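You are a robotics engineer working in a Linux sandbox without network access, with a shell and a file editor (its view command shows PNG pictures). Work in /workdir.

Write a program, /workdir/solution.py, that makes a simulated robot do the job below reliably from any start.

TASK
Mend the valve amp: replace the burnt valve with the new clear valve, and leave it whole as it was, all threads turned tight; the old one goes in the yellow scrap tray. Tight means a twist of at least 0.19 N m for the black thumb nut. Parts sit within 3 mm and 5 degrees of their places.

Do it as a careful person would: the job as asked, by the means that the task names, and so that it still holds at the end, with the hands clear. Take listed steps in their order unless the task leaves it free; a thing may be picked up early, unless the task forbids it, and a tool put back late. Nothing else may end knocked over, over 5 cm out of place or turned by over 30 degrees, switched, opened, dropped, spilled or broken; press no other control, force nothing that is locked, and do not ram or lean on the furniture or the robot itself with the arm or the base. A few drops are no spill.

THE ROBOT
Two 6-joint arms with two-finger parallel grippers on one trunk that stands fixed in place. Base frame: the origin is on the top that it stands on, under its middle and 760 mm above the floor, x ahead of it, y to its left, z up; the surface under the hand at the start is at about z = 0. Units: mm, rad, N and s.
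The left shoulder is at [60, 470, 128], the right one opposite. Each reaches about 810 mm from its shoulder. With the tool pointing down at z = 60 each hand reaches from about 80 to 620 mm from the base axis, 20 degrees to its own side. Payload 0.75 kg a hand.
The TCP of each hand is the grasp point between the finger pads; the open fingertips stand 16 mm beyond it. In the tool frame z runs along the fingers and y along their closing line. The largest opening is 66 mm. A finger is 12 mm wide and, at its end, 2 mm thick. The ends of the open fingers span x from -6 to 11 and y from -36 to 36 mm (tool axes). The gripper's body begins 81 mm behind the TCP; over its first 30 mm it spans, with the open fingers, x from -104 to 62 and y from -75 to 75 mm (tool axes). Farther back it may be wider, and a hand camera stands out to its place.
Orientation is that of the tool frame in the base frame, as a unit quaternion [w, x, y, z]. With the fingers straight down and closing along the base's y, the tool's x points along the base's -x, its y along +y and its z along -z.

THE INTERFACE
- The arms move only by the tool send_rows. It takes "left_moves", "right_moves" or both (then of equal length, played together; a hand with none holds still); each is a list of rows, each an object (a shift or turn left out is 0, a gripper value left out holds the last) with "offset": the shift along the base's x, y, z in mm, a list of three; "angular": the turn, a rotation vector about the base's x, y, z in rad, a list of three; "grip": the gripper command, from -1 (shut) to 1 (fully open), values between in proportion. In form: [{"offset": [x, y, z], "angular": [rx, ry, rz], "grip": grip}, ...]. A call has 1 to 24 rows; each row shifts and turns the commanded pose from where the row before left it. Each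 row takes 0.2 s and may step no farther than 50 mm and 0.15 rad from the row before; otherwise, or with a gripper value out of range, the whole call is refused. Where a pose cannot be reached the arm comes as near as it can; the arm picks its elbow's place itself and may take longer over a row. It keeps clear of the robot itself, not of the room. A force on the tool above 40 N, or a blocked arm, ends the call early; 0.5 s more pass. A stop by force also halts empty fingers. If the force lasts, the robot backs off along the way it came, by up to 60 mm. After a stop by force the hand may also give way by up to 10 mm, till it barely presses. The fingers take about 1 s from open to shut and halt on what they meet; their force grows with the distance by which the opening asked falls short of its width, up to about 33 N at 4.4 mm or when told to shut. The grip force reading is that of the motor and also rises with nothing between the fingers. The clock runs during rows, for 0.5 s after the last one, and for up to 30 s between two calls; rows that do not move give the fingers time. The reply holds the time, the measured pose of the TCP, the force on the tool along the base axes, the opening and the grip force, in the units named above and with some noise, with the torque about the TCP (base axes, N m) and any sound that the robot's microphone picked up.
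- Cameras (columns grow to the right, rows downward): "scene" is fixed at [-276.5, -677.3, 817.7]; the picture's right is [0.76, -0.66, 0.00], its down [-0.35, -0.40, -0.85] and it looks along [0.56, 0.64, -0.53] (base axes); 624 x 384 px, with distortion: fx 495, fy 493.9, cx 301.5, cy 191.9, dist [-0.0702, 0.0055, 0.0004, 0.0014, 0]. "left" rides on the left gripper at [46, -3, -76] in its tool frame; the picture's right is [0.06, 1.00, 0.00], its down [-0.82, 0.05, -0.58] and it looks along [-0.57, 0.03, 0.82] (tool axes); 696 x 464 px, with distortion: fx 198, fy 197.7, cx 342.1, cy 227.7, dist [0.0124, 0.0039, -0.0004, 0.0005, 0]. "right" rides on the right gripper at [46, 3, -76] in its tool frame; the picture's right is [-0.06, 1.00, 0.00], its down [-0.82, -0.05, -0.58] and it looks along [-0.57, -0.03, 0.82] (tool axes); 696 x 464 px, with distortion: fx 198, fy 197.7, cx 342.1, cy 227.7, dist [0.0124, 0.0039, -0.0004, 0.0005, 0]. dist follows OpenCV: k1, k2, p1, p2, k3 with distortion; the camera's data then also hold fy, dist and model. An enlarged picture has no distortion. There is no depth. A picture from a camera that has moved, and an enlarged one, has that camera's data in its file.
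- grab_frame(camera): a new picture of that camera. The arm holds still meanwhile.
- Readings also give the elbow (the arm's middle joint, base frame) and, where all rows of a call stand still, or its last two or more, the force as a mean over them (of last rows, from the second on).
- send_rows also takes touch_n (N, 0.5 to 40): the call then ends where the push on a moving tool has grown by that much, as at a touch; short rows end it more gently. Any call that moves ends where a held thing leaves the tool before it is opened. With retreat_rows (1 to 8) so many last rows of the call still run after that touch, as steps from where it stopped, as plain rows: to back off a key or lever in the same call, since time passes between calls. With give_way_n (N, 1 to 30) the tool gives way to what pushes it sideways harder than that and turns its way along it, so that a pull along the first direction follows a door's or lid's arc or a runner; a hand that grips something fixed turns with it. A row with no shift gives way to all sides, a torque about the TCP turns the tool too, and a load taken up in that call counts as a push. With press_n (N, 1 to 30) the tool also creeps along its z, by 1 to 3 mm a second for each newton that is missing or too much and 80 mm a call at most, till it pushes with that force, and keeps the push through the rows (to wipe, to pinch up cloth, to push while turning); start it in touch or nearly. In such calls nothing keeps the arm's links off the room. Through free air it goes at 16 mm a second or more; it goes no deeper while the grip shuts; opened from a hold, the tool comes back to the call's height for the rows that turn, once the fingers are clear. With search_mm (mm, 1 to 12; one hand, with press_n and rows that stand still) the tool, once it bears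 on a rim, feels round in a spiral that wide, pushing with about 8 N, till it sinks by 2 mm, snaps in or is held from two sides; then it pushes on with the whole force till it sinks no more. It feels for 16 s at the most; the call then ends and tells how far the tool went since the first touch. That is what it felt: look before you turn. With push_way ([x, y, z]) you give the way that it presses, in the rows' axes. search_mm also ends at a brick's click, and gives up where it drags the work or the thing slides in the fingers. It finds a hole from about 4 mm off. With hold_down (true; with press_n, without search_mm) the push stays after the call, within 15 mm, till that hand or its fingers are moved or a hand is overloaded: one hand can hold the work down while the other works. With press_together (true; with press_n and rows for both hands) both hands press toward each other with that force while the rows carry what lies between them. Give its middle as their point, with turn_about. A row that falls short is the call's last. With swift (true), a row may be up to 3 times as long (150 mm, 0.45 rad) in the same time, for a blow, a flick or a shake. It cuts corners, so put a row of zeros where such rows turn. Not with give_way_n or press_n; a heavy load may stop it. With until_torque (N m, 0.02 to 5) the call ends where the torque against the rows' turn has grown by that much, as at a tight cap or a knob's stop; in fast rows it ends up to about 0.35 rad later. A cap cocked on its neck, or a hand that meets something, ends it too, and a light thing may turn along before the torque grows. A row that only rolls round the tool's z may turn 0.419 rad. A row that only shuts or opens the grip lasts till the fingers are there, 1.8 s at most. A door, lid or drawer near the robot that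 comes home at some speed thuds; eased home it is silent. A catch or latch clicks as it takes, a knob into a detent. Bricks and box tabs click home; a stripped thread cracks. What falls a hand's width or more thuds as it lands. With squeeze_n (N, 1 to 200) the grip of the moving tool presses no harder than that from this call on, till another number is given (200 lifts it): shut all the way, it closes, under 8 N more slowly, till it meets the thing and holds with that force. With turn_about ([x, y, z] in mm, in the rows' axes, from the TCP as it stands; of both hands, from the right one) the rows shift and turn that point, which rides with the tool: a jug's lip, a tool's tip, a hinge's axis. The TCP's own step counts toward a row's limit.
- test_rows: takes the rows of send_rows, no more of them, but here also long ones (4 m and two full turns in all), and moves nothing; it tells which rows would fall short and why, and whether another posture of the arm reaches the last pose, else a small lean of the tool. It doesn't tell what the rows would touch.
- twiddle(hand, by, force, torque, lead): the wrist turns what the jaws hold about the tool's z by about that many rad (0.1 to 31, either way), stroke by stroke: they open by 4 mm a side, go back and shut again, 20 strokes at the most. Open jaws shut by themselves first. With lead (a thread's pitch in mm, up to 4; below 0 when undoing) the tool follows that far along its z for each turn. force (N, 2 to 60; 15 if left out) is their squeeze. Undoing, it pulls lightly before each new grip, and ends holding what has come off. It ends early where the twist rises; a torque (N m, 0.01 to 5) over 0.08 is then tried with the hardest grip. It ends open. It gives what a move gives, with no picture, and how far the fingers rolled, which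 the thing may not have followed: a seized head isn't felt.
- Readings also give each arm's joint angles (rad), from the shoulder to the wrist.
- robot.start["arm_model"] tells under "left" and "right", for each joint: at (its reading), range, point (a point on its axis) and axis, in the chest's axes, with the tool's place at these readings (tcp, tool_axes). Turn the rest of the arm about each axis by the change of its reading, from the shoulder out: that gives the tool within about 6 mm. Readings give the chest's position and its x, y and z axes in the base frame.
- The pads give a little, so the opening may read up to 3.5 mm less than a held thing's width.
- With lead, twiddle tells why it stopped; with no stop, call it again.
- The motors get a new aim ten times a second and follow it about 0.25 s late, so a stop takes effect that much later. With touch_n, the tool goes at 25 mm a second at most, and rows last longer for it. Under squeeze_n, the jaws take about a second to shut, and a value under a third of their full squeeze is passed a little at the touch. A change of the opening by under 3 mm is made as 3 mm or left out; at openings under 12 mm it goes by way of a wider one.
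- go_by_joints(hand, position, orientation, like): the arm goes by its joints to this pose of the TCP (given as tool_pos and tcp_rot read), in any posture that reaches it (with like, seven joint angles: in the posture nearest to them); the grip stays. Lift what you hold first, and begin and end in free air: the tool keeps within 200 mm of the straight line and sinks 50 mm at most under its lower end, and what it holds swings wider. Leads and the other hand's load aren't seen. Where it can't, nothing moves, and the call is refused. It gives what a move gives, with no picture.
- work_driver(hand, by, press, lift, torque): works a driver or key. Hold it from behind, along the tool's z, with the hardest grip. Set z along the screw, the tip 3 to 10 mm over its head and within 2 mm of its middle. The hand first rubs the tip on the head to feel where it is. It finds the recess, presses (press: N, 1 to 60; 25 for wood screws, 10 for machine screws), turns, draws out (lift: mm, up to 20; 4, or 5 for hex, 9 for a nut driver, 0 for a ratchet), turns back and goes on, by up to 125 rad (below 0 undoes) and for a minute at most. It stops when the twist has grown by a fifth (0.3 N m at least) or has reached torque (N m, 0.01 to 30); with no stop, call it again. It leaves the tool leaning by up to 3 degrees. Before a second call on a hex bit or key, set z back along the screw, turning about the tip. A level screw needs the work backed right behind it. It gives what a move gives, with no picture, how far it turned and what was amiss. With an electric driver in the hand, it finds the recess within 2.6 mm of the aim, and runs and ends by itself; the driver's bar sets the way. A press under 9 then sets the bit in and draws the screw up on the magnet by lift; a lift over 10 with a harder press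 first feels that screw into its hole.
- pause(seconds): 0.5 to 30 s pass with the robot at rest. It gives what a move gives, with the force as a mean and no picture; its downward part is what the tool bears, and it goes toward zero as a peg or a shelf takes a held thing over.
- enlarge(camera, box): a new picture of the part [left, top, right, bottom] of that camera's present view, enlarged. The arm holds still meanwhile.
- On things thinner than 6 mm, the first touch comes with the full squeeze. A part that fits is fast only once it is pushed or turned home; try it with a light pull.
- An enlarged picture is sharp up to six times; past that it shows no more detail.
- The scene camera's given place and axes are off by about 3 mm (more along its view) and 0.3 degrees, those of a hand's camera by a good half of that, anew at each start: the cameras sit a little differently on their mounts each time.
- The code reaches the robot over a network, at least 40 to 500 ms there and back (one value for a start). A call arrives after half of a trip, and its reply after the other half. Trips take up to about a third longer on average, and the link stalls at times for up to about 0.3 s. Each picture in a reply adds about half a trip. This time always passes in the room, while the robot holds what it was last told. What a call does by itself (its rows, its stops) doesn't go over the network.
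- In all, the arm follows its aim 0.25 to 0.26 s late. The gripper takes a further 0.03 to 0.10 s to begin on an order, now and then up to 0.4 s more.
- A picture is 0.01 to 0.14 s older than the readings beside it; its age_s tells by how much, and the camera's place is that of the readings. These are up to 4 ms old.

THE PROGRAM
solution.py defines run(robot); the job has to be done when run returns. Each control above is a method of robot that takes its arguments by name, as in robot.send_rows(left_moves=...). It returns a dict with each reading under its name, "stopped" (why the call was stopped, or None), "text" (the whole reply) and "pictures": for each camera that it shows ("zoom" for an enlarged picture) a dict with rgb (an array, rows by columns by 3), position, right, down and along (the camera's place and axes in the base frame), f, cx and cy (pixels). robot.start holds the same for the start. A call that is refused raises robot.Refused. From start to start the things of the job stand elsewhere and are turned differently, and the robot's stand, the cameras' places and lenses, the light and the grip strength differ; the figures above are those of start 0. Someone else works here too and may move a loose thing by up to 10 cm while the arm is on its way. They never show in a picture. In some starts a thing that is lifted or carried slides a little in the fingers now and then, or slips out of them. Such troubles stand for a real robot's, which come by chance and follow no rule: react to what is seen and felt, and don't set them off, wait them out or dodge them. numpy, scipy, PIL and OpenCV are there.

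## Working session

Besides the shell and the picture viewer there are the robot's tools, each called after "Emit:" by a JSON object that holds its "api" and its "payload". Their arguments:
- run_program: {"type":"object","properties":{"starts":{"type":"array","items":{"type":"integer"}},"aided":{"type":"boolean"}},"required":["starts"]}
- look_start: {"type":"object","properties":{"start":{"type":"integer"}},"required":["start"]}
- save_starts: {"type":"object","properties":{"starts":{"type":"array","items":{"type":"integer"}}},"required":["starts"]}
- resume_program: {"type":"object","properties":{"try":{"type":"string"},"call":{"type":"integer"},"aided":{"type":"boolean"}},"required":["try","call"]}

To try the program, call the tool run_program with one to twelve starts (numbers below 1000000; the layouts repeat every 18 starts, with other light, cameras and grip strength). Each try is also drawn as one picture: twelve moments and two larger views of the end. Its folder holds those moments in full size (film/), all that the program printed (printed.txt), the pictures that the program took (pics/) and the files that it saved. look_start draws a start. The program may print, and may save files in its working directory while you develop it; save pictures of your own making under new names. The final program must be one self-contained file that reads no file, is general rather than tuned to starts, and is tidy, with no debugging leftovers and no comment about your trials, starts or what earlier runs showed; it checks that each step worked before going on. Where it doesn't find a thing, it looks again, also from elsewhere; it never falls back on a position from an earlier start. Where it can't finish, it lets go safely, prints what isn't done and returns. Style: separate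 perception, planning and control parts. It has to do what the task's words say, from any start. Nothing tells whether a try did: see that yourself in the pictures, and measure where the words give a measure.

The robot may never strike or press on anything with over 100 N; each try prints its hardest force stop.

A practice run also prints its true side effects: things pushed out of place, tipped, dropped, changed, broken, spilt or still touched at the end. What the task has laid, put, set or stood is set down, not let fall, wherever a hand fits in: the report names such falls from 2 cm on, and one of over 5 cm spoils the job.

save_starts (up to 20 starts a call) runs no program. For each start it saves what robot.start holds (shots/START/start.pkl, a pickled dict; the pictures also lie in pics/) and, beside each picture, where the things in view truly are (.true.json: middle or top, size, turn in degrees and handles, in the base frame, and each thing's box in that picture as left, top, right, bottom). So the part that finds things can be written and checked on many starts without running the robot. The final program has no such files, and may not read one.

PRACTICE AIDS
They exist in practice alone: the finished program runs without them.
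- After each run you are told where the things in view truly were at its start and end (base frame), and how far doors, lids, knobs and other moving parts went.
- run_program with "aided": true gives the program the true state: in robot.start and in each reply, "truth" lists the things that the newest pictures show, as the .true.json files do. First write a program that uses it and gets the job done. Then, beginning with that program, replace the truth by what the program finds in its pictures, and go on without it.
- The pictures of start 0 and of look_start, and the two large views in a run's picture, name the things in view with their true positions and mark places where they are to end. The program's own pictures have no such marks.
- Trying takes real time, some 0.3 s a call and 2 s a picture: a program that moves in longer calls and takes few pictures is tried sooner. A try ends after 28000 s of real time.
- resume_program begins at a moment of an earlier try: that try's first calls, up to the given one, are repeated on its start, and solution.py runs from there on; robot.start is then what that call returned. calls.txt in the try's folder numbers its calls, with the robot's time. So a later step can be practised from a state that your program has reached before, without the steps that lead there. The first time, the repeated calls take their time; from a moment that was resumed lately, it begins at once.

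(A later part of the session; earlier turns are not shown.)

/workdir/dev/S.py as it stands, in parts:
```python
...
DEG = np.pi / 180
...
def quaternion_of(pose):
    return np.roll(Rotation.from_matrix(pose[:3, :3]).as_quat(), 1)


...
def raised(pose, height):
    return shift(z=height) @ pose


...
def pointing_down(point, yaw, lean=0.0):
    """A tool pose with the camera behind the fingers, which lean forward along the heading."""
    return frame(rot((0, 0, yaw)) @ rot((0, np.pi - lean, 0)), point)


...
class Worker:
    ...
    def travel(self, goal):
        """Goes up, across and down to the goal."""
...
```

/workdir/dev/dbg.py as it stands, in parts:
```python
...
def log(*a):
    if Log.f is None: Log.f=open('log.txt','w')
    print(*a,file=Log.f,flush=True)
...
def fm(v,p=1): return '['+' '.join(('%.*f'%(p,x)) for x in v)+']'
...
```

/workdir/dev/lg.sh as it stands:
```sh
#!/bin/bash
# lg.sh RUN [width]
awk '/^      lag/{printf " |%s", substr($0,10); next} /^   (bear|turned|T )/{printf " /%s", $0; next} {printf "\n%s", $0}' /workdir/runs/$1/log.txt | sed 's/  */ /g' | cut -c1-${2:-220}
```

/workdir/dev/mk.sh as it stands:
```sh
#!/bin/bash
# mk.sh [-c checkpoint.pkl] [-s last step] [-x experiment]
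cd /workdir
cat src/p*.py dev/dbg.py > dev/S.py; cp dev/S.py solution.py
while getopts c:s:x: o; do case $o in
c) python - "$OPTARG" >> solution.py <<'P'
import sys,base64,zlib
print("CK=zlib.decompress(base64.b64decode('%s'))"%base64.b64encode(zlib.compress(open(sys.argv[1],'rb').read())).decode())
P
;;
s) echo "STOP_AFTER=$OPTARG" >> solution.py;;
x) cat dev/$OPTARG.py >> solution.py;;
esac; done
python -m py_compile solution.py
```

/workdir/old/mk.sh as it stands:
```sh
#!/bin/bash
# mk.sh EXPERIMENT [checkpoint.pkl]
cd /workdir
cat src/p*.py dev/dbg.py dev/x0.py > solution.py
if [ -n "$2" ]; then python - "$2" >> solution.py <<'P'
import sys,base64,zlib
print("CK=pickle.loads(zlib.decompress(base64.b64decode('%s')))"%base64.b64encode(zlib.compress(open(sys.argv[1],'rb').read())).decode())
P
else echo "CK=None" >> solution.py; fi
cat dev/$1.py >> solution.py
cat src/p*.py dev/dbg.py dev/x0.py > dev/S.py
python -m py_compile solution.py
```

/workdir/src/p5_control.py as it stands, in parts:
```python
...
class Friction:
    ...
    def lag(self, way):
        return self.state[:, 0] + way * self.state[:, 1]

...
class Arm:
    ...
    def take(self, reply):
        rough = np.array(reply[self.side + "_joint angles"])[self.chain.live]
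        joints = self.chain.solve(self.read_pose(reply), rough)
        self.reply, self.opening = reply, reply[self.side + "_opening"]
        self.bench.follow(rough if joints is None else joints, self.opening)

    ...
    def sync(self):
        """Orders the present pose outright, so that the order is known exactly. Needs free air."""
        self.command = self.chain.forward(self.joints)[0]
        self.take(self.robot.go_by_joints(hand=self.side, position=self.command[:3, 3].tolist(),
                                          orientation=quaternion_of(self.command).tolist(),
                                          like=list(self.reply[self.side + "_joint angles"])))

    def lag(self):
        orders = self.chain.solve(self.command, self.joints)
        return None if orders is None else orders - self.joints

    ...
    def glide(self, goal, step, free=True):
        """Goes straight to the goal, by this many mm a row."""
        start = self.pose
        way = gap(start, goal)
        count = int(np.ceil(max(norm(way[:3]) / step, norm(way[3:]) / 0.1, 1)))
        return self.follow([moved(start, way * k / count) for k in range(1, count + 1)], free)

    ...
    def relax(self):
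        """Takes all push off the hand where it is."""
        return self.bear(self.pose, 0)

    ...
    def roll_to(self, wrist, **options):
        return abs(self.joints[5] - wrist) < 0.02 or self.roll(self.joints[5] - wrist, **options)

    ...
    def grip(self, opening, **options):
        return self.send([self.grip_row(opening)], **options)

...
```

```bash
cd /workdir; bash dev/lg.sh 023_start0 250 | sed 's/ F \[.*\] op/ op/; s/look .*| hand/look hand/; s/ t [0-9.]* / /' | cut -c1-150 | awk 'NR<32 || (NR>78 && NR<122)'
```

```text
== STEP 0 find the amp call 0
#1 go_by_joints p [269.0 321.7 351.3] J6 0.616 op 66.1 0.1 
#2 1r [0.0 0.0 0.0] 0.00 g66 p [269.0 321.7 351.3] J6 0.616 op 66.1 0.2 | [-1 -2 -1 0 0 -1]
- travel
#3 8r [-14.6 -186.9 -23.9] -0.00 p [255.3 136.4 320.0] J6 1.044 op 66.1 0.1 | [4 -4 -24 0 4 1]
 discover True [270.3 155.6 11.0 -0.0 0.0 0.4] [-0.3 0.2 0.0 0.0 0.0 0.0] [0.6 0.1 0.0 -3.4 -0.3 -0.0]
 tray True [48.6 -236.0 -0.0 -0.0 -0.0 89.4]
== STEP 1 take off the first thumb nut call 4
- reach
- travel
#5 11r [-17.9 -75.6 -118.4] -1.04 p [239.2 60.1 206.1] J6 0.106 op 66.1 0.1 | [4 -13 7 5 -7 -9]
#6 1r [0.0 0.0 0.0] 0.00 g40 p [238.8 59.7 205.1] J6 0.096 op 39.9 0.0 | [5 -13 3 0 -4 1]
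#7 look hand [-24.5 -93.5 191.9 0.1 0.2 -60.2] corr [0.2 0.3 -0.5 0.0 -0.2 0.1]
#8 look hand [-24.7 -93.6 191.8 0.2 0.3 -60.3] corr [-0.2 -0.0 -0.1 0.1 0.0 -0.1]
#9 2r [1.4 3.5 -6.6] 0.01 p [238.3 61.3 188.8] J6 0.096 op 39.9 0.0 | [-0 -36 5 -2 -8 6]
#10 3r [1.0 -1.6 -26.0] 0.01 p [238.1 62.2 170.2] J6 0.096 op 39.9 0.1 | [-0 -10 -9 -1 4 8]
#11 look hand [-25.1 -91.0 156.7 -0.1 0.1 -60.1] corr [0.4 -0.1 -0.3 -0.1 0.0 0.2]
#12 2r [-0.6 -4.1 8.2] -0.01 p [238.7 62.0 175.2] J6 0.099 op 39.9 0.1 | [5 -7 -23 0 3 6]
#13 2r [-0.1 1.6 -4.0] -0.00 p [237.8 60.4 175.1] J6 0.099 op 39.9 0.0 | [0 -7 -11 1 4 -1]
#14 2r [0.9 0.9 -0.5] -0.01 p [238.0 62.3 172.1] J6 0.098 op 39.9 0.1 | [0 -9 -16 0 3 -5]
#15 2r [-1.0 0.1 11.4] 0.01 p [238.3 60.8 174.8] J6 0.098 op 39.9 0.1 | [0 -31 -12 2 1 2]
#16 2r [0.6 -0.3 -11.4] 0.00 p [237.5 61.3 173.5] J6 0.099 op 39.9 0.2 | [0 -8 -13 -3 3 4]
 settled [0.7 0.0 0.0 0.0 -0.4 -0.1] beside 0.67 sag [0 -20 -13 1 2 -0] play [5 12 10 2 2 5]
- regrip
#17 1r [0.0 0.0 0.0] 0.00 g40 p [237.5 61.3 173.5] J6 0.099 op 39.9 0.1 | [0 -8 -13 -3 3 4]
#18 8r [0.0 0.0 0.0] -2.94 p [238.1 62.0 172.4] J6 -2.829 op 39.9 0.0 | [-1 -12 -11 4 -2 -18]
#19 look hand [-24.5 -90.4 159.3 0.4 0.6 132.0] corr [0.8 0.9 0.1 -0.1 0.4 -0.2]
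#20 2r [-0.9 -1.1 4.4] 0.02 p [238.2 60.5 172.8] J6 -2.829 op 39.9 0.0 | [1 -20 -12 4 0 3]
 settled [-0.7 -0.0 0.3 0.1 -0.7 0.1] beside 0.73 sag [0 -20 -13 1 2 -0] play [5 12 10 2 2 5]
#21 2r [0.8 0.4 0.3] -0.00 p [238.2 60.5 172.8] J6 -2.829 op 39.9 0.1 | [0 -20 -13 1 2 -2] / bear 0 [0.0 0.0 0.0 0.0 0.0 -0.1]
#60 14r [0.0 0.0 0.0] -5.69 p [238.4 59.9 178.9] J6 -2.831 op 39.9 0.0 | [1 -22 -0 2 -12 -14]
#61 look hand [-24.3 -92.9 166.1 -0.2 -0.2 131.2] corr [-0.0 -0.2 0.1 -0.1 0.1 -0.3]
#62 2r [-0.7 0.4 -5.5] 0.02 p [237.2 61.0 177.0] J6 -2.834 op 39.9 0.0 | [1 -9 -8 2 -4 7]
 settled [0.5 -0.2 0.2 -0.5 -0.3 0.2] beside 0.61 sag [1 -19 -9 0 -3 3] play [5 11 11 2 1 4]
#63 2r [-0.1 0.5 5.0] -0.00 p [237.4 60.9 177.7] J6 -2.833 op 39.9 0.0 | [1 -20 -6 0 -6 2] / bear 0 [-0.2 0.1 -0.7 -0.0 0.0 -0.1]
#64 1r [0.0 0.0 0.0] 0.00 g0 squeeze_n=22 p [237.3 61.0 178.0] J6 -2.833 op 23.9 19.4 | [1 -19 -6 0 -7 2]
#65 14r [0.0 0.0 0.9] 5.67 p [237.5 60.9 178.9] J6 2.841 op 23.9 19.2 | [2 -21 -3 -0 -9 9] / turned -5.676 twist -0.06
- regrip
#66 1r [0.0 0.0 0.0] 0.00 g40 p [237.7 60.6 178.9] J6 2.848 op 40.3 0.1 | [2 -21 -4 0 -7 3]
#67 14r [0.0 0.0 0.0] -5.69 p [237.7 60.4 180.5] J6 -2.833 op 40.3 0.1 | [2 -20 1 -1 -11 -13]
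#68 look hand [-24.6 -92.2 167.6 0.5 0.2 131.3] corr [0.3 0.1 0.1 0.0 -0.0 -0.0]
#69 2r [-1.0 2.1 1.8] 0.02 p [238.4 59.5 181.0] J6 -2.836 op 40.3 0.1 | [2 -35 18 2 -17 6]
#70 2r [-0.4 0.1 -1.1] 0.00 p [237.9 59.2 180.9] J6 -2.831 op 40.3 0.1 | [2 -37 24 1 -22 5]
#71 2r [0.8 0.5 -0.9] -0.01 p [238.2 60.5 178.3] J6 -2.834 op 40.3 0.0 | [1 -32 12 2 -12 -2]
 settled [-0.8 0.1 -0.3 0.1 0.3 0.1] beside 0.84 sag [1 -21 1 1 -12 2] play [5 12 12 2 2 4]
#72 2r [1.3 -2.7 -1.5] 0.00 p [237.7 60.3 178.3] J6 -2.834 op 40.3 0.0 | [1 -19 -2 -2 -8 0] / bear 0 [0.5 0.2 0.0 0.2 -0.1 -0.1]
#73 1r [0.0 0.0 0.0] 0.00 g0 squeeze_n=22 p [237.7 60.5 179.1] J6 -2.834 op 23.6 19.2 | [0 -20 2 1 -14 1]
#74 14r [0.0 0.0 0.9] 5.67 p [237.2 60.3 179.7] J6 2.834 op 23.2 18.7 | [-0 -21 2 -1 -14 15] / turned -5.668 twist -0.01
#75 3r [-0.6 -1.1 15.3] -0.02 p [238.0 57.8 191.4] J6 2.836 op 23.2 18.0 | [2 -34 10 -3 -19 1]
- lift
#76 4r [0.9 -2.8 10.6] -0.00 p [238.8 56.1 204.8] J6 2.836 op 23.2 17.8 | [1 -21 -0 2 -10 1]
#77 2r [1.0 -2.1 18.2] -0.00 p [238.9 55.1 225.5] J6 2.840 op 23.2 17.3 | [1 -7 -13 1 -2 -3]
#78 look hand [-23.5 -97.6 212.5 -1.7 -0.6 96.8] corr [0.1 0.1 -0.0 0.1 0.1 0.4] | held [-23.1 -97.4 192.7 -2.1 -0.6 0.7] grip [-0.2 -0.9 19.8 0.3 0.0
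- park
- travel
#79 2r [-1.4 2.2 2.0] 0.00 p [238.7 56.0 225.5] J6 2.841 op 23.2 18.1 | [2 -21 2 0 -13 3]
#80 7r [0.0 0.0 0.0] -2.81 p [237.8 56.9 226.2] J6 0.030 op 23.2 17.9 | [2 -20 4 -2 -20 -8]
#81 18r [-3.3 357.7 -169.7] 0.91 p [234.6 412.5 67.4] J6 0.033 op 23.2 17.9 | [-6 -2 12 3 -19 -8]
#82 look hand [-27.9 264.4 54.6 0.1 -0.4 -14.7] corr [4.3 -1.3 -1.2 -0.0 -0.3 0.3] | held [-27.1 264.0 34.5 0.0 0.4 -110.7] grip [-0.1 -1.0 20.1 0.6 0
#83 4r [-3.0 1.1 -28.3] 0.00 p [231.4 412.7 39.5] J6 0.019 op 23.2 18.3 | [-10 3 11 3 -22 -9]
#84 5r [0.5 1.3 -8.5] 0.01 p [231.5 414.5 31.5] J6 0.024 op 23.2 18.0 | [-6 9 9 1 -23 -2]
- release
#85 2r [4.4 -2.0 5.6] -0.00 p [231.8 413.9 32.3] J6 0.023 op 23.2 17.8 | [-5 -6 -0 1 -19 -7] / bear 0 [-0.3 0.6 -0.8 0.1 0.2 -0.1]
#86 1r [0.0 0.0 0.0] 0.00 g40 p [231.8 413.9 32.3] J6 0.023 op 39.9 0.1 | [-5 -6 -0 1 -19 -7]
#87 5r [3.9 -2.8 40.0] -0.00 p [234.5 411.9 70.6] J6 0.038 op 39.9 0.0 | [-5 -7 -6 4 -17 -10]
#88 look hand [-28.2 264.1 58.4 -0.6 -2.3 -14.1] corr [-0.0 0.2 0.6 0.1 -0.2 0.2]
#89 look hand [-28.4 264.0 58.3 -0.7 -2.3 -14.1] corr [-0.2 -0.1 -0.2 -0.0 -0.1 0.0]
== STEP 2 take off the second thumb nut call 89
- reach
- travel
#90 12r [-2.2 -173.4 132.5] -0.57 p [237.7 241.6 204.1] J6 0.093 op 39.9 0.0 | [7 -4 -3 2 -17 -1]
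#91 1r [0.0 0.0 0.0] 0.00 g40 p [238.0 241.4 204.3] J6 0.093 op 39.9 0.1 | [5 -5 -1 5 -16 0]
#92 look hand [-22.5 91.5 191.7 0.4 0.4 -45.4] corr [0.1 0.4 0.1 0.0 -0.0 0.2]
```

```bash
cd /workdir && cat > dev/x1.py <<'E'
def EXPERIMENT(job):
    a=job.arm; a.sync(); g=pointing_down((240,58,215),-60*DEG); job.travel(g); a.glide(raised(g,-5),2)
    def wait(t): a.take(a.robot.pause(seconds=t)); log('      lag',fm(a.lag()*1e3,0))
    def band():
        a.glide(raised(g,12),4); a.glide(g,4); a.relax()
    for i in range(3): wait(15)
    band(); log('ROLLS')
    for i in range(3): a.roll_to(-2.8); a.roll_to(2.8)
    a.roll_to(0); band(); log('GRIPS')
    for i in range(3): a.grip(10); a.grip(50)
    band(); log('UP')
    for i in range(2):
        a.glide(raised(g,10),2); wait(10); a.glide(g,2); wait(10)
    log('SYNC'); a.take(a.robot.go_by_joints(hand='left',position=a.command[:3,3].tolist(),orientation=quaternion_of(a.command).tolist(),like=list(a.reply['left_joint angles']))); wait(1); band()
    log(a.reply['text'])
E
bash dev/mk.sh -x x1
```

```text
(no output)
```

Emit:
{"api": "run_program", "payload": {"starts": [0], "aided": true}}

```text
start 0: the program ran to its end; ended at 155 s after 41 calls; force stops 0; side effects: none; picture: runs/024_start0/film.png
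truly, at the start (base frame, mm): red valve amp middle [258.0, 150.0, 88.0], turned -90.0 degrees; steel valve guard middle [240.0, 150.0, 146.0], turned -90.0 degrees; clear valve middle [240.0, 186.0, 103.0], turned -90.0 degrees; clear valve middle [220.0, -35.0, 54.0], turned -90.0 degrees; black thumb nut middle [240.0, 242.0, 158.0], turned -90.0 degrees; black thumb nut middle [240.0, 58.0, 158.0], turned -90.0 degrees; burnt valve middle [240.0, 114.0, 103.0], turned -90.0 degrees; amp scrap top [309.0, -82.0, 15.0], turned -90.0 degrees; music box lid middle [268.0, -630.0, 80.0], turned to -0.0 degrees (shut 0.0, open 100.0); coffee mill crank middle [490.0, -383.0, 101.0], turned to 0.0 degrees (shut 0.0, open 360.0); valve amp leaflet middle [464.0, 356.0, 133.0], turned -90.0 degrees; coffee bean jar middle [470.0, -470.0, 50.0], turned -90.0 degrees; music box crank middle [280.0, -657.0, 40.0], turned to 0.0 degrees (shut 0.0, open 360.0); music box middle [270.0, -630.0, 38.0], turned -90.0 degrees; coffee pot middle [270.0, -263.0, 45.0], turned 90.0 degrees; tea glass middle [450.0, -620.0, 43.0], turned 90.0 degrees
truly, at the end (base frame, mm): red valve amp middle [258.0, 150.0, 88.0], turned -90.0 degrees; steel valve guard middle [240.0, 150.0, 146.0], turned -90.0 degrees; clear valve middle [240.0, 186.0, 103.0], turned -90.0 degrees; clear valve middle [220.0, -35.0, 54.0], turned -90.0 degrees; black thumb nut middle [240.0, 242.0, 158.0], turned -90.0 degrees; black thumb nut middle [240.0, 58.0, 158.0], turned -90.0 degrees; burnt valve middle [240.0, 114.0, 103.0], turned -90.0 degrees; amp scrap top [309.0, -82.0, 15.0], turned -90.0 degrees; repair work board middle [265.0, 150.0, 13.0], turned -90.0 degrees; yellow scrap tray middle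 [309.0, -82.0, 22.0], turned -90.0 degrees; music box lid middle [268.0, -630.0, 80.0], turned to -0.0 degrees (shut 0.0, open 100.0); coffee mill crank middle [490.0, -383.0, 101.0], turned to 0.0 degrees (shut 0.0, open 360.0); coffee bean jar middle [470.0, -470.0, 50.0], turned -90.0 degrees; soda bottle middle [520.0, -60.0, 98.0], turned 90.0 degrees; soda stand head middle [530.0, 70.0, 385.0], slid to 0.0 (shut 0.0, open 150.0); music box crank middle [280.0, -657.0, 40.0], turned to 0.0 degrees (shut 0.0, open 360.0)
truly, parts that move: music box lid turns from 0 (shut) to 100 (open) degrees: -0 at the start, -0 to -0 on the way, -0 at the end; coffee mill crank turns from 0 (shut) to 360 (open) degrees: 0 at the start, 0 to 0 on the way, 0 at the end; music box crank turns from 0 (shut) to 360 (open) degrees: 0 at the start, 0 to 0 on the way, 0 at the end; soda stand head slides from 0 (shut) to 150 (open) mm: 0 at the start, 0 to 0 on the way, 0 at the end
```

```bash
cd /workdir && bash dev/lg.sh 024_start0 250 | sed 's/ T \[.*\] op.* |/ |/; s/ \/ bear.*//' | cut -c1-150
```

```text
#1 go_by_joints t 1.2 p [269.0 321.7 351.3] J6 0.616 F [0.8 -1.4 1.6] T [-0.02 -0.03 0.03] op 66.1 0.1 
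- travel
#2 12r [-29.9 -267.9 -139.4] -1.05 t 4.4 p [238.5 56.7 202.6] J6 0.115 F [-2.7 6.0 -2.8] | [1 -9 -20 1 3 -6]
#3 4r [3.9 8.2 11.5] 0.01 t 6.0 p [241.2 59.6 207.6] J6 0.106 F [2.1 -3.9 -0.1] | [-4 -36 -2 -4 -5 -1]
#4 pause t 21.8 p [241.7 59.0 209.6] J6 0.105 F [3.0 -6.4 1.6] | [-5 -29 -5 -2 5 -1]
#5 pause t 37.5 p [241.7 59.0 209.6] J6 0.105 F [1.8 -6.5 1.8] | [-5 -29 -5 -2 5 -1]
#6 pause t 53.2 p [241.7 59.0 209.6] J6 0.105 F [3.1 -5.7 1.7] | [-5 -29 -5 -2 5 -1]
#7 5r [-3.2 -6.3 13.2] -0.00 t 55.0 p [241.6 58.4 228.1] J6 0.108 F [-2.2 6.1 -4.3] | [6 -9 -17 0 3 5]
#8 4r [-2.1 3.9 -6.4] -0.00 t 56.6 p [241.1 58.5 217.5] J6 0.110 F [3.6 -7.2 3.3] | [6 -29 -2 -0 2 4]
#9 2r [3.4 -1.0 -2.0] 0.00 t 57.8 p [241.3 59.2 217.3] J6 0.110 F [-0.5 2.1 -1.5] | [2 -19 -11 -1 1 -0]
ROLLS
#10 8r [0.0 0.0 0.0] -2.91 t 60.1 p [241.7 59.2 217.4] J6 -2.787 F [0.2 -1.2 -0.8] | [1 -21 -8 1 -2 -13]
#11 14r [0.0 0.0 0.0] 5.58 t 63.7 p [241.8 58.3 216.4] J6 2.773 F [2.2 -4.9 2.5] | [1 -21 -10 -0 4 12]
#12 14r [0.0 0.0 0.0] -5.57 t 67.3 p [241.5 59.9 216.9] J6 -2.779 F [-1.8 3.2 -3.3] | [2 -20 -10 1 -3 -9]
#13 14r [0.0 0.0 0.0] 5.58 t 70.9 p [241.5 59.1 216.6] J6 2.777 F [-0.4 1.2 -1.3] | [1 -20 -11 1 1 13]
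#14 14r [0.0 0.0 0.0] -5.57 t 74.5 p [241.6 59.6 216.7] J6 -2.770 F [-0.4 2.5 -0.8] | [1 -20 -11 2 -1 -17]
#15 14r [0.0 0.0 0.0] 5.57 t 78.0 p [241.5 59.5 216.7] J6 2.770 F [-1.4 2.9 -2.4] | [2 -20 -11 0 -1 12]
#16 7r [0.0 0.0 0.0] -2.77 t 80.2 p [241.8 58.6 216.6] J6 0.021 F [0.6 -3.7 0.7] | [1 -19 -13 1 6 -9]
#17 3r [-2.5 -3.3 6.7] 0.10 t 81.8 p [240.1 58.0 225.6] J6 0.108 F [-2.1 6.6 -2.7] | [4 -11 -18 4 2 7]
#18 3r [1.6 5.2 -6.0] 0.01 t 83.2 p [238.9 58.0 216.0] J6 0.113 F [2.6 -7.0 1.9] | [-5 -30 -1 1 -2 2]
#19 2r [-1.0 -2.6 -2.0] -0.01 t 84.4 p [239.6 57.6 215.6] J6 0.117 F [0.2 -0.4 -0.2] | [-0 -19 -11 2 5 -2]
GRIPS
#20 1r [0.0 0.0 0.0] 0.00 g10 t 86.0 p [239.8 57.0 215.5] J6 0.117 F [2.1 -5.4 2.5] | [-0 -20 -11 1 8 -2]
#21 1r [0.0 0.0 0.0] 0.00 g50 t 87.6 p [239.3 58.4 215.5] J6 0.117 F [-0.6 2.1 -2.5] | [-1 -20 -10 3 -1 -2]
#22 1r [0.0 0.0 0.0] 0.00 g10 t 89.0 p [238.9 58.0 215.5] J6 0.117 F [-0.3 -0.4 -0.3] | [-1 -22 -8 -0 -2 -2]
#23 1r [0.0 0.0 0.0] 0.00 g50 t 90.6 p [239.2 58.4 215.5] J6 0.117 F [-0.8 2.9 -1.6] | [0 -21 -10 -0 -1 -1]
#24 1r [0.0 0.0 0.0] 0.00 g10 t 92.2 p [238.5 58.1 215.7] J6 0.117 F [0.5 -0.1 0.0] | [-0 -21 -9 -3 -2 -2]
#25 1r [0.0 0.0 0.0] 0.00 g50 t 93.8 p [238.8 58.4 215.7] J6 0.117 F [-1.2 2.9 -2.5] | [-0 -20 -10 -0 -1 -2]
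#26 3r [4.1 -0.7 8.6] -0.00 t 95.1 p [239.9 58.0 226.6] J6 0.113 F [-3.1 5.6 -2.8] | [-4 -7 -22 -5 6 -5]
#27 3r [-3.4 3.0 -7.1] -0.01 t 96.5 p [240.3 59.1 215.8] J6 0.110 F [2.7 -7.1 1.8] | [1 -30 0 -2 -6 -2]
#28 2r [0.8 -1.7 -1.9] 0.00 t 97.6 p [240.5 59.4 215.6] J6 0.110 F [-0.3 0.5 -0.9] | [-1 -18 -13 2 0 0]
UP
#29 5r [-0.0 -3.0 6.9] 0.01 t 99.4 p [240.2 58.5 225.4] J6 0.110 F [-3.0 5.6 -3.8] | [0 -5 -22 3 3 6]
#30 pause t 110.2 p [240.1 58.6 225.5] J6 0.110 F [-2.3 6.2 -3.1] | [0 -4 -22 3 3 6]
#31 6r [-1.2 2.5 -10.8] 0.00 t 112.1 p [240.3 57.9 214.0] J6 0.110 F [1.8 -4.2 1.9] | [-0 -19 -3 4 -2 7]
#32 pause t 122.9 p [240.3 57.9 214.0] J6 0.110 F [1.8 -4.3 1.7] | [-0 -19 -3 4 -2 7]
#33 6r [1.0 -2.7 10.6] 0.00 t 124.9 p [239.1 58.1 222.2] J6 0.113 F [-2.5 4.6 -2.9] | [-0 -5 -32 -1 11 3]
#34 pause t 135.6 p [239.1 58.1 222.5] J6 0.113 F [-2.0 3.6 -2.3] | [-0 -5 -31 -1 10 3]
#35 4r [-0.4 4.4 -4.5] -0.01 t 137.2 p [240.1 58.8 216.9] J6 0.113 F [3.2 -5.5 1.6] | [-0 -22 -10 -2 5 -7]
#36 pause t 148.0 p [240.1 58.7 216.9] J6 0.113 F [2.0 -5.2 1.9] | [-0 -22 -9 -2 4 -7]
SYNC
#37 go_by_joints t 149.0 p [240.2 58.6 216.7] J6 0.113 F [2.3 -5.9 2.6] T [0.02 0.03 0.00] op 50.5 0.2 
#38 pause t 150.8 p [240.2 58.6 216.7] J6 0.113 F [1.0 -3.2 1.1] | [-0 -22 -9 -2 5 -7]
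#39 3r [0.6 -4.4 7.0] -0.00 t 152.2 p [240.3 58.6 227.1] J6 0.110 F [-3.6 6.7 -2.6] | [-0 -1 -30 5 11 -5]
#40 4r [-1.8 3.4 -8.4] 0.00 t 153.8 p [240.1 57.1 216.7] J6 0.110 F [2.6 -5.3 2.7] | [0 -24 -2 2 2 -1]
#41 2r [1.5 -2.3 -0.9] 0.00 t 154.9 p [239.6 58.4 217.4] J6 0.110 F [-2.1 5.6 -2.7] | [0 -13 -13 -0 -4 -1]
t: 154.9
left_tool_pos: [239.6, 58.4, 217.4]
left_tcp_rot: [-0.002, 0.5, 0.866, 0.0]
left_wrist_force: [-2.1, 5.6, -2.7]
left_torque: [-0.08, 0.0, 0.04]
left_opening: 50.5
left_grip_force: 0.0
left_joint angles: [1.159, 0.319, 0.0, 1.175, 0.002, 1.651, 0.11]
left_elbow: [119.8, 331.8, 394.0]
right_tool_pos: [299.8, -469.9, 323.5]
right_tcp_rot: [-0.009, 0.003, 1.0, 0.001]
right_wrist_force: [-0.5, -0.3, -0.3]
right_torque: [-0.01, -0.06, -0.01]
right_opening: 66.1
right_grip_force: 0.0
right_joint angles: [0.0, -0.333, 0.0, 1.59, 0.002, 1.904, 0.003]
right_elbow: [18.0, -470.0, 431.2]
left joints allow a turn about the tool's z of: [3.142, -2.793]
chest position: [0.2, -0.0, 128.0]
chest axes: [[1.0, 0.0, 0.0], [0.0, 1.0, 0.0], [0.0, 0.0, 1.0]]
cpu 0.62259289
```

```bash
cd /workdir; wc -l src/*.py dev/*; cat dev/mk.sh; cat src/p1_geometry.py src/p2_parts.py
```

```text
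   168 src/p1_geometry.py
   100 src/p2_parts.py
   330 src/p3_perception.py
   167 src/p3_search.py
   180 src/p4_planning.py
   219 src/p5_control.py
   344 src/p6_job.py
  1636 dev/S.py
   128 dev/dbg.py
     3 dev/lg.sh
    14 dev/mk.sh
    10 dev/mont.py
    19 dev/plot.py
     7 dev/t1.py
    16 dev/t2.py
     9 dev/t3.py
    15 dev/x1.py
  3365 total
#!/bin/bash
# mk.sh [-c checkpoint.pkl] [-s last step] [-x experiment]
cd /workdir
cat src/p*.py dev/dbg.py > dev/S.py; cp dev/S.py solution.py
while getopts c:s:x: o; do case $o in
c) python - "$OPTARG" >> solution.py <<'P'
import sys,base64,zlib
print("CK=zlib.decompress(base64.b64decode('%s'))"%base64.b64encode(zlib.compress(open(sys.argv[1],'rb').read())).decode())
P
;;
s) echo "STOP_AFTER=$OPTARG" >> solution.py;;
x) cat dev/$OPTARG.py >> solution.py;;
esac; done
python -m py_compile solution.py
"""Mend the valve amp: guard off, burnt valve to the scrap tray, new valve in, guard and nuts back.

Units are mm, rad, N and s. Poses are 4 x 4 matrices, twists are (shift, turn) six-vectors.
"""
import cv2
import numpy as np
from numpy.linalg import norm
from scipy.ndimage import gaussian_filter1d
from scipy.spatial import ConvexHull, cKDTree
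from scipy.spatial.transform import Rotation

DEG = np.pi / 180
UP = np.array([0.0, 0.0, 1.0])


class Trouble(Exception):
    """A step did not work."""


class Dropped(Trouble):
    """The part in the hand has left it."""


# ======================================================================================
# Geometry
# ======================================================================================

def rot(vector):
    return cv2.Rodrigues(np.array(vector, float))[0]


def rotvec(matrix):
    return Rotation.from_matrix(matrix).as_rotvec()


def frame(rotation=None, origin=(0, 0, 0)):
    pose = np.eye(4)
    pose[:3, 3] = origin
    if rotation is not None:
        pose[:3, :3] = rotation
    return pose


def quaternion_frame(quaternion, origin):
    return frame(Rotation.from_quat(np.roll(quaternion, -1)).as_matrix(), origin)


def quaternion_of(pose):
    return np.roll(Rotation.from_matrix(pose[:3, :3]).as_quat(), 1)


def axes_frame(axes, origin):
    return frame(Rotation.from_matrix(np.array(axes, float).T).as_matrix(), origin)


def shift(x=0.0, y=0.0, z=0.0):
    return frame(None, (x, y, z))


def upright(origin, yaw=0.0):
    return frame(rot((0, 0, yaw)), origin)


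def small(twist):
    return frame(rot(twist[3:]), twist[:3])


def inverse(pose):
    return frame(pose[:3, :3].T, -pose[:3, :3].T @ pose[:3, 3])


def apply(pose, points):
    return np.asarray(points, float) @ pose[:3, :3].T + pose[:3, 3]


def gap(start, goal):
    """The shift and turn, in base axes, that lead from one pose to another."""
    return np.r_[goal[:3, 3] - start[:3, 3], rotvec(goal[:3, :3] @ start[:3, :3].T)]


def moved(pose, twist):
    return frame(rot(twist[3:]) @ pose[:3, :3], pose[:3, 3] + twist[:3])


def twist_map(pose):
    """Maps a twist in a frame's own axes to the same motion about the base's origin."""
    result = np.zeros((6, 6))
    result[:3, :3] = result[3:, 3:] = pose[:3, :3]
    result[:3, 3:] = np.cross(pose[:3, 3], pose[:3, :3].T).T
    return result


def yaw_of(pose):
    """The heading that lies square to the frame's y axis."""
    return np.arctan2(-pose[0, 1], pose[1, 1])


def tilt_of(pose):
    return np.arccos(min(abs(pose[2, 2]), 1.0))


def raised(pose, height):
    return shift(z=height) @ pose


def heading_way(yaw):
    return np.array([np.cos(yaw), np.sin(yaw), 0.0])


def spread(sideways, height, tilt=0.0, yaw=0.0):
    """The standard deviations of a pose, given in mm and degrees."""
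    return np.array([sideways, sideways, height, tilt * DEG, tilt * DEG, yaw * DEG])


def wrap(angle, period=2 * np.pi):
    return (angle + period / 2) % period - period / 2


def pointing_down(point, yaw, lean=0.0):
    """A tool pose with the camera behind the fingers, which lean forward along the heading."""
    return frame(rot((0, 0, yaw)) @ rot((0, np.pi - lean, 0)), point)


class Chain:
    """The kinematics of one arm, from the robot's own description of it."""

    def __init__(self, start, side):
        model = start["arm_model"][side]
        chest = axes_frame(start["chest axes"], start["chest position"])
        self.live = [i for i, axis in enumerate(model["axis"]) if norm(axis) > 0.5]
        self.zero = np.array(model["at"])[self.live]
        self.limits = np.array(model["range"])[self.live]
        self.points = apply(chest, np.array(model["point"])[self.live])
        axes = np.array(model["axis"])[self.live] @ chest[:3, :3].T
        self.axes = axes / norm(axes, axis=1, keepdims=True)
        self.tool = chest @ axes_frame(model["tool_axes"], model["tcp"])
        self.shoulder = self.points[1]

    def forward(self, joints):
        """The tool's pose, and each joint's twist about the base's origin as a column."""
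        pose, axes, points = np.eye(4), [], []
        for axis, point, angle in zip(self.axes, self.points, joints - self.zero):
            axes.append(pose[:3, :3] @ axis)
            points.append(apply(pose, point))
            turn = rot(axis * angle)
            pose = pose @ frame(turn, point - turn @ point)
        return pose @ self.tool, np.hstack([np.cross(points, axes), axes]).T

    def solve(self, goal, joints):
        """The joint angles next to the given ones that reach the goal, or None."""
        for _ in range(25):
            pose, twists = self.forward(joints)
            error = gap(pose, goal)
            if norm(error[:3]) < 0.01 and norm(error[3:]) < 5e-5:
                return joints
            twists[:3] += np.cross(twists[3:].T, pose[:3, 3]).T
            step = np.linalg.lstsq(twists, error, rcond=None)[0]
            joints = joints + step * min(1.0, 0.4 / norm(step))
        return None

    def torques(self, joints, force):
        """The joint torques (N m) with which the tool exerts this force."""
        pose, twists = self.forward(joints)
        return (twists[:3].T + np.cross(twists[3:].T, pose[:3, 3])) @ force / 1000

    def allows(self, joints, margin=0.05):
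        return joints is not None and bool(np.all((joints > self.limits[:, 0] + margin)
                                                  & (joints < self.limits[:, 1] - margin)))


# ======================================================================================
# The parts: their shapes, each in its own frame with z up
# ======================================================================================

class Solid:
    """A convex piece of a part, or a flat marking on it.

    The cue says how its outline stands out in a picture (None: it only hides other things);
    clear is how far from that outline, in mm, no other edge can be taken for it.
    """

    def __init__(self, points, cue=None, clear=0.0):
        self.points, self.cue, self.clear = np.array(points, float), cue, clear
        self.planes, self.skin = None, self.points
        if np.ptp(self.points[:, 2]) > 0:
            hull = ConvexHull(self.points)
            self.planes = np.unique(hull.equations.round(5), axis=0)
            steps = np.ceil(np.ptp(self.points, axis=0).max() / 5)
            mixes = [(a, b, steps - a - b) for a in np.arange(steps + 1) for b in np.arange(steps + 1 - a)]
            skin = (np.array(mixes) / steps @ self.points[hull.simplices]).reshape(-1, 3)
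            self.skin = skin[np.unique(np.round(skin / 5), axis=0, return_index=True)[1]]


def box(half_x, half_y, heights, at=(0, 0), radius=0.0):
    """The corners of a box whose upright edges may be rounded."""
    angles = np.radians([a + b for a in (0, 90, 180, 270) for b in (1, 30, 60, 89)])
    ways = np.column_stack([np.cos(angles), np.sin(angles)])
    rim = at + np.sign(ways) * (half_x - radius, half_y - radius) + radius * ways
    return [(x, y, z) for x, y in np.unique(rim, axis=0) for z in heights]


def soft_box(half_x, half_y, heights, at, radius):
    """The corners of a box whose upright and upper edges are rounded."""
    points = box(half_x, half_y, heights[:1], at, radius)
    for angle in np.radians([0, 30, 60, 90]):
        inset = radius * (1 - np.cos(angle))
        points += box(half_x - inset, half_y - inset, [heights[1] - radius * (1 - np.sin(angle))], at, radius - inset)
    return points


def lathe(profile, at=(0, 0)):
    angles = np.arange(32) * np.pi / 16
    return [(at[0] + r * np.cos(a), at[1] + r * np.sin(a), z) for r, z in profile for a in angles]


def cylinder(radius, heights, at=(0, 0)):
    return lathe([(radius, z) for z in heights], at)


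MAT_HALF = (95.4, 295.1)
MAT_HEIGHT = 11.0
BLOCK_AT = (-44.8, -185.0)
BLOCK_HEIGHT = 14.1
CHASSIS_HALF = (69.95, 114.75)
CHASSIS_HEIGHT = 50.3
STUDS = ((-25.0, -92.0), (-25.0, 92.0))
STUD_HEIGHT = 153.0
SOCKETS = ((-25.0, -36.0), (-25.0, 36.0))
SOCKET_HEIGHT = 62.5
GUARD_AT = (-25.0, 0.0)
GUARD_HALF = (23.9, 105.85)
GUARD_HEIGHT = 141.0
GUARD_PLATE = 2.2
GUARD_DEPTH = 13.0
NUT_RADIUS = 12.25
NUT_HEIGHT = 12.0
THREAD_LENGTH = 6.0
THREAD_PITCH = 1.0
VALVE_RADIUS = 15.8
GLASS_RADIUS = 14.45
VALVE_HEIGHT = 68.0
PIN_LENGTH = 11.5
CONTACT_LENGTH = 8.5
TRAY_HALF = (49.0, 53.2)
TRAY_FLOOR = 4.0
TRAY_HEIGHT = 22.0

BOARD = [Solid(box(*MAT_HALF, [0]), "blue", 60),
         Solid(box(23.9, 23.9, [0, BLOCK_HEIGHT], BLOCK_AT), "warm", 15)]
AMP = [Solid(soft_box(*CHASSIS_HALF, [7.7, CHASSIS_HEIGHT], (0, 0), 3), "red", 60),
       Solid(box(7, 100, [14, 34], (-77, 0))),
       *(Solid(box(20.5, 31.6, [CHASSIS_HEIGHT, 95.1], (43, y), 1), "dark", 4) for y in (-55, 55)),
       *(Solid(soft_box(25, 21.7, [CHASSIS_HEIGHT, 101], (43, y), 6)) for y in (-55, 55)),
       *(Solid(cylinder(17.1, [CHASSIS_HEIGHT, SOCKET_HEIGHT], at)) for at in SOCKETS),
       *(Solid(cylinder(17.1, [SOCKET_HEIGHT], at), "light", 4) for at in SOCKETS),
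       *(Solid(cylinder(4.6, [SOCKET_HEIGHT], at), "dark", 2.5) for at in SOCKETS),
       *(Solid(cylinder(5.4, [CHASSIS_HEIGHT, GUARD_HEIGHT - 3], at), "any", 3) for at in STUDS),
       *(Solid(cylinder(3, [GUARD_HEIGHT - 3, STUD_HEIGHT - 1.5], at)) for at in STUDS),
       *(Solid(cylinder(2.05, [STUD_HEIGHT], at), "light", 1.5) for at in STUDS)]
GUARD = [Solid(box(*GUARD_HALF, [-GUARD_PLATE, 0]), "any", 8),
         Solid(box(GUARD_HALF[0], 80, [-GUARD_DEPTH, -GUARD_PLATE])),
         *(Solid(box(15.92, 1.94, [0], (0, 9 * i)), "dark", 2.5) for i in range(-7, 8))]
NUT = [Solid(cylinder(NUT_RADIUS, [0, NUT_HEIGHT]), "any", 6),
       Solid(cylinder(NUT_RADIUS, [NUT_HEIGHT]), "any", 3),
       Solid(cylinder(3.2, [NUT_HEIGHT]), "dark", 3)]
VALVE = [Solid(cylinder(VALVE_RADIUS, [0, 17.4]), "dark", 4),
         Solid(lathe([(GLASS_RADIUS, 17.4), (GLASS_RADIUS, 56), (12.5, 63), (3, VALVE_HEIGHT)]), "any", 4)]
TRAY = [Solid(box(*TRAY_HALF, [1, 19.3], radius=4), "yellow", 40)]
```

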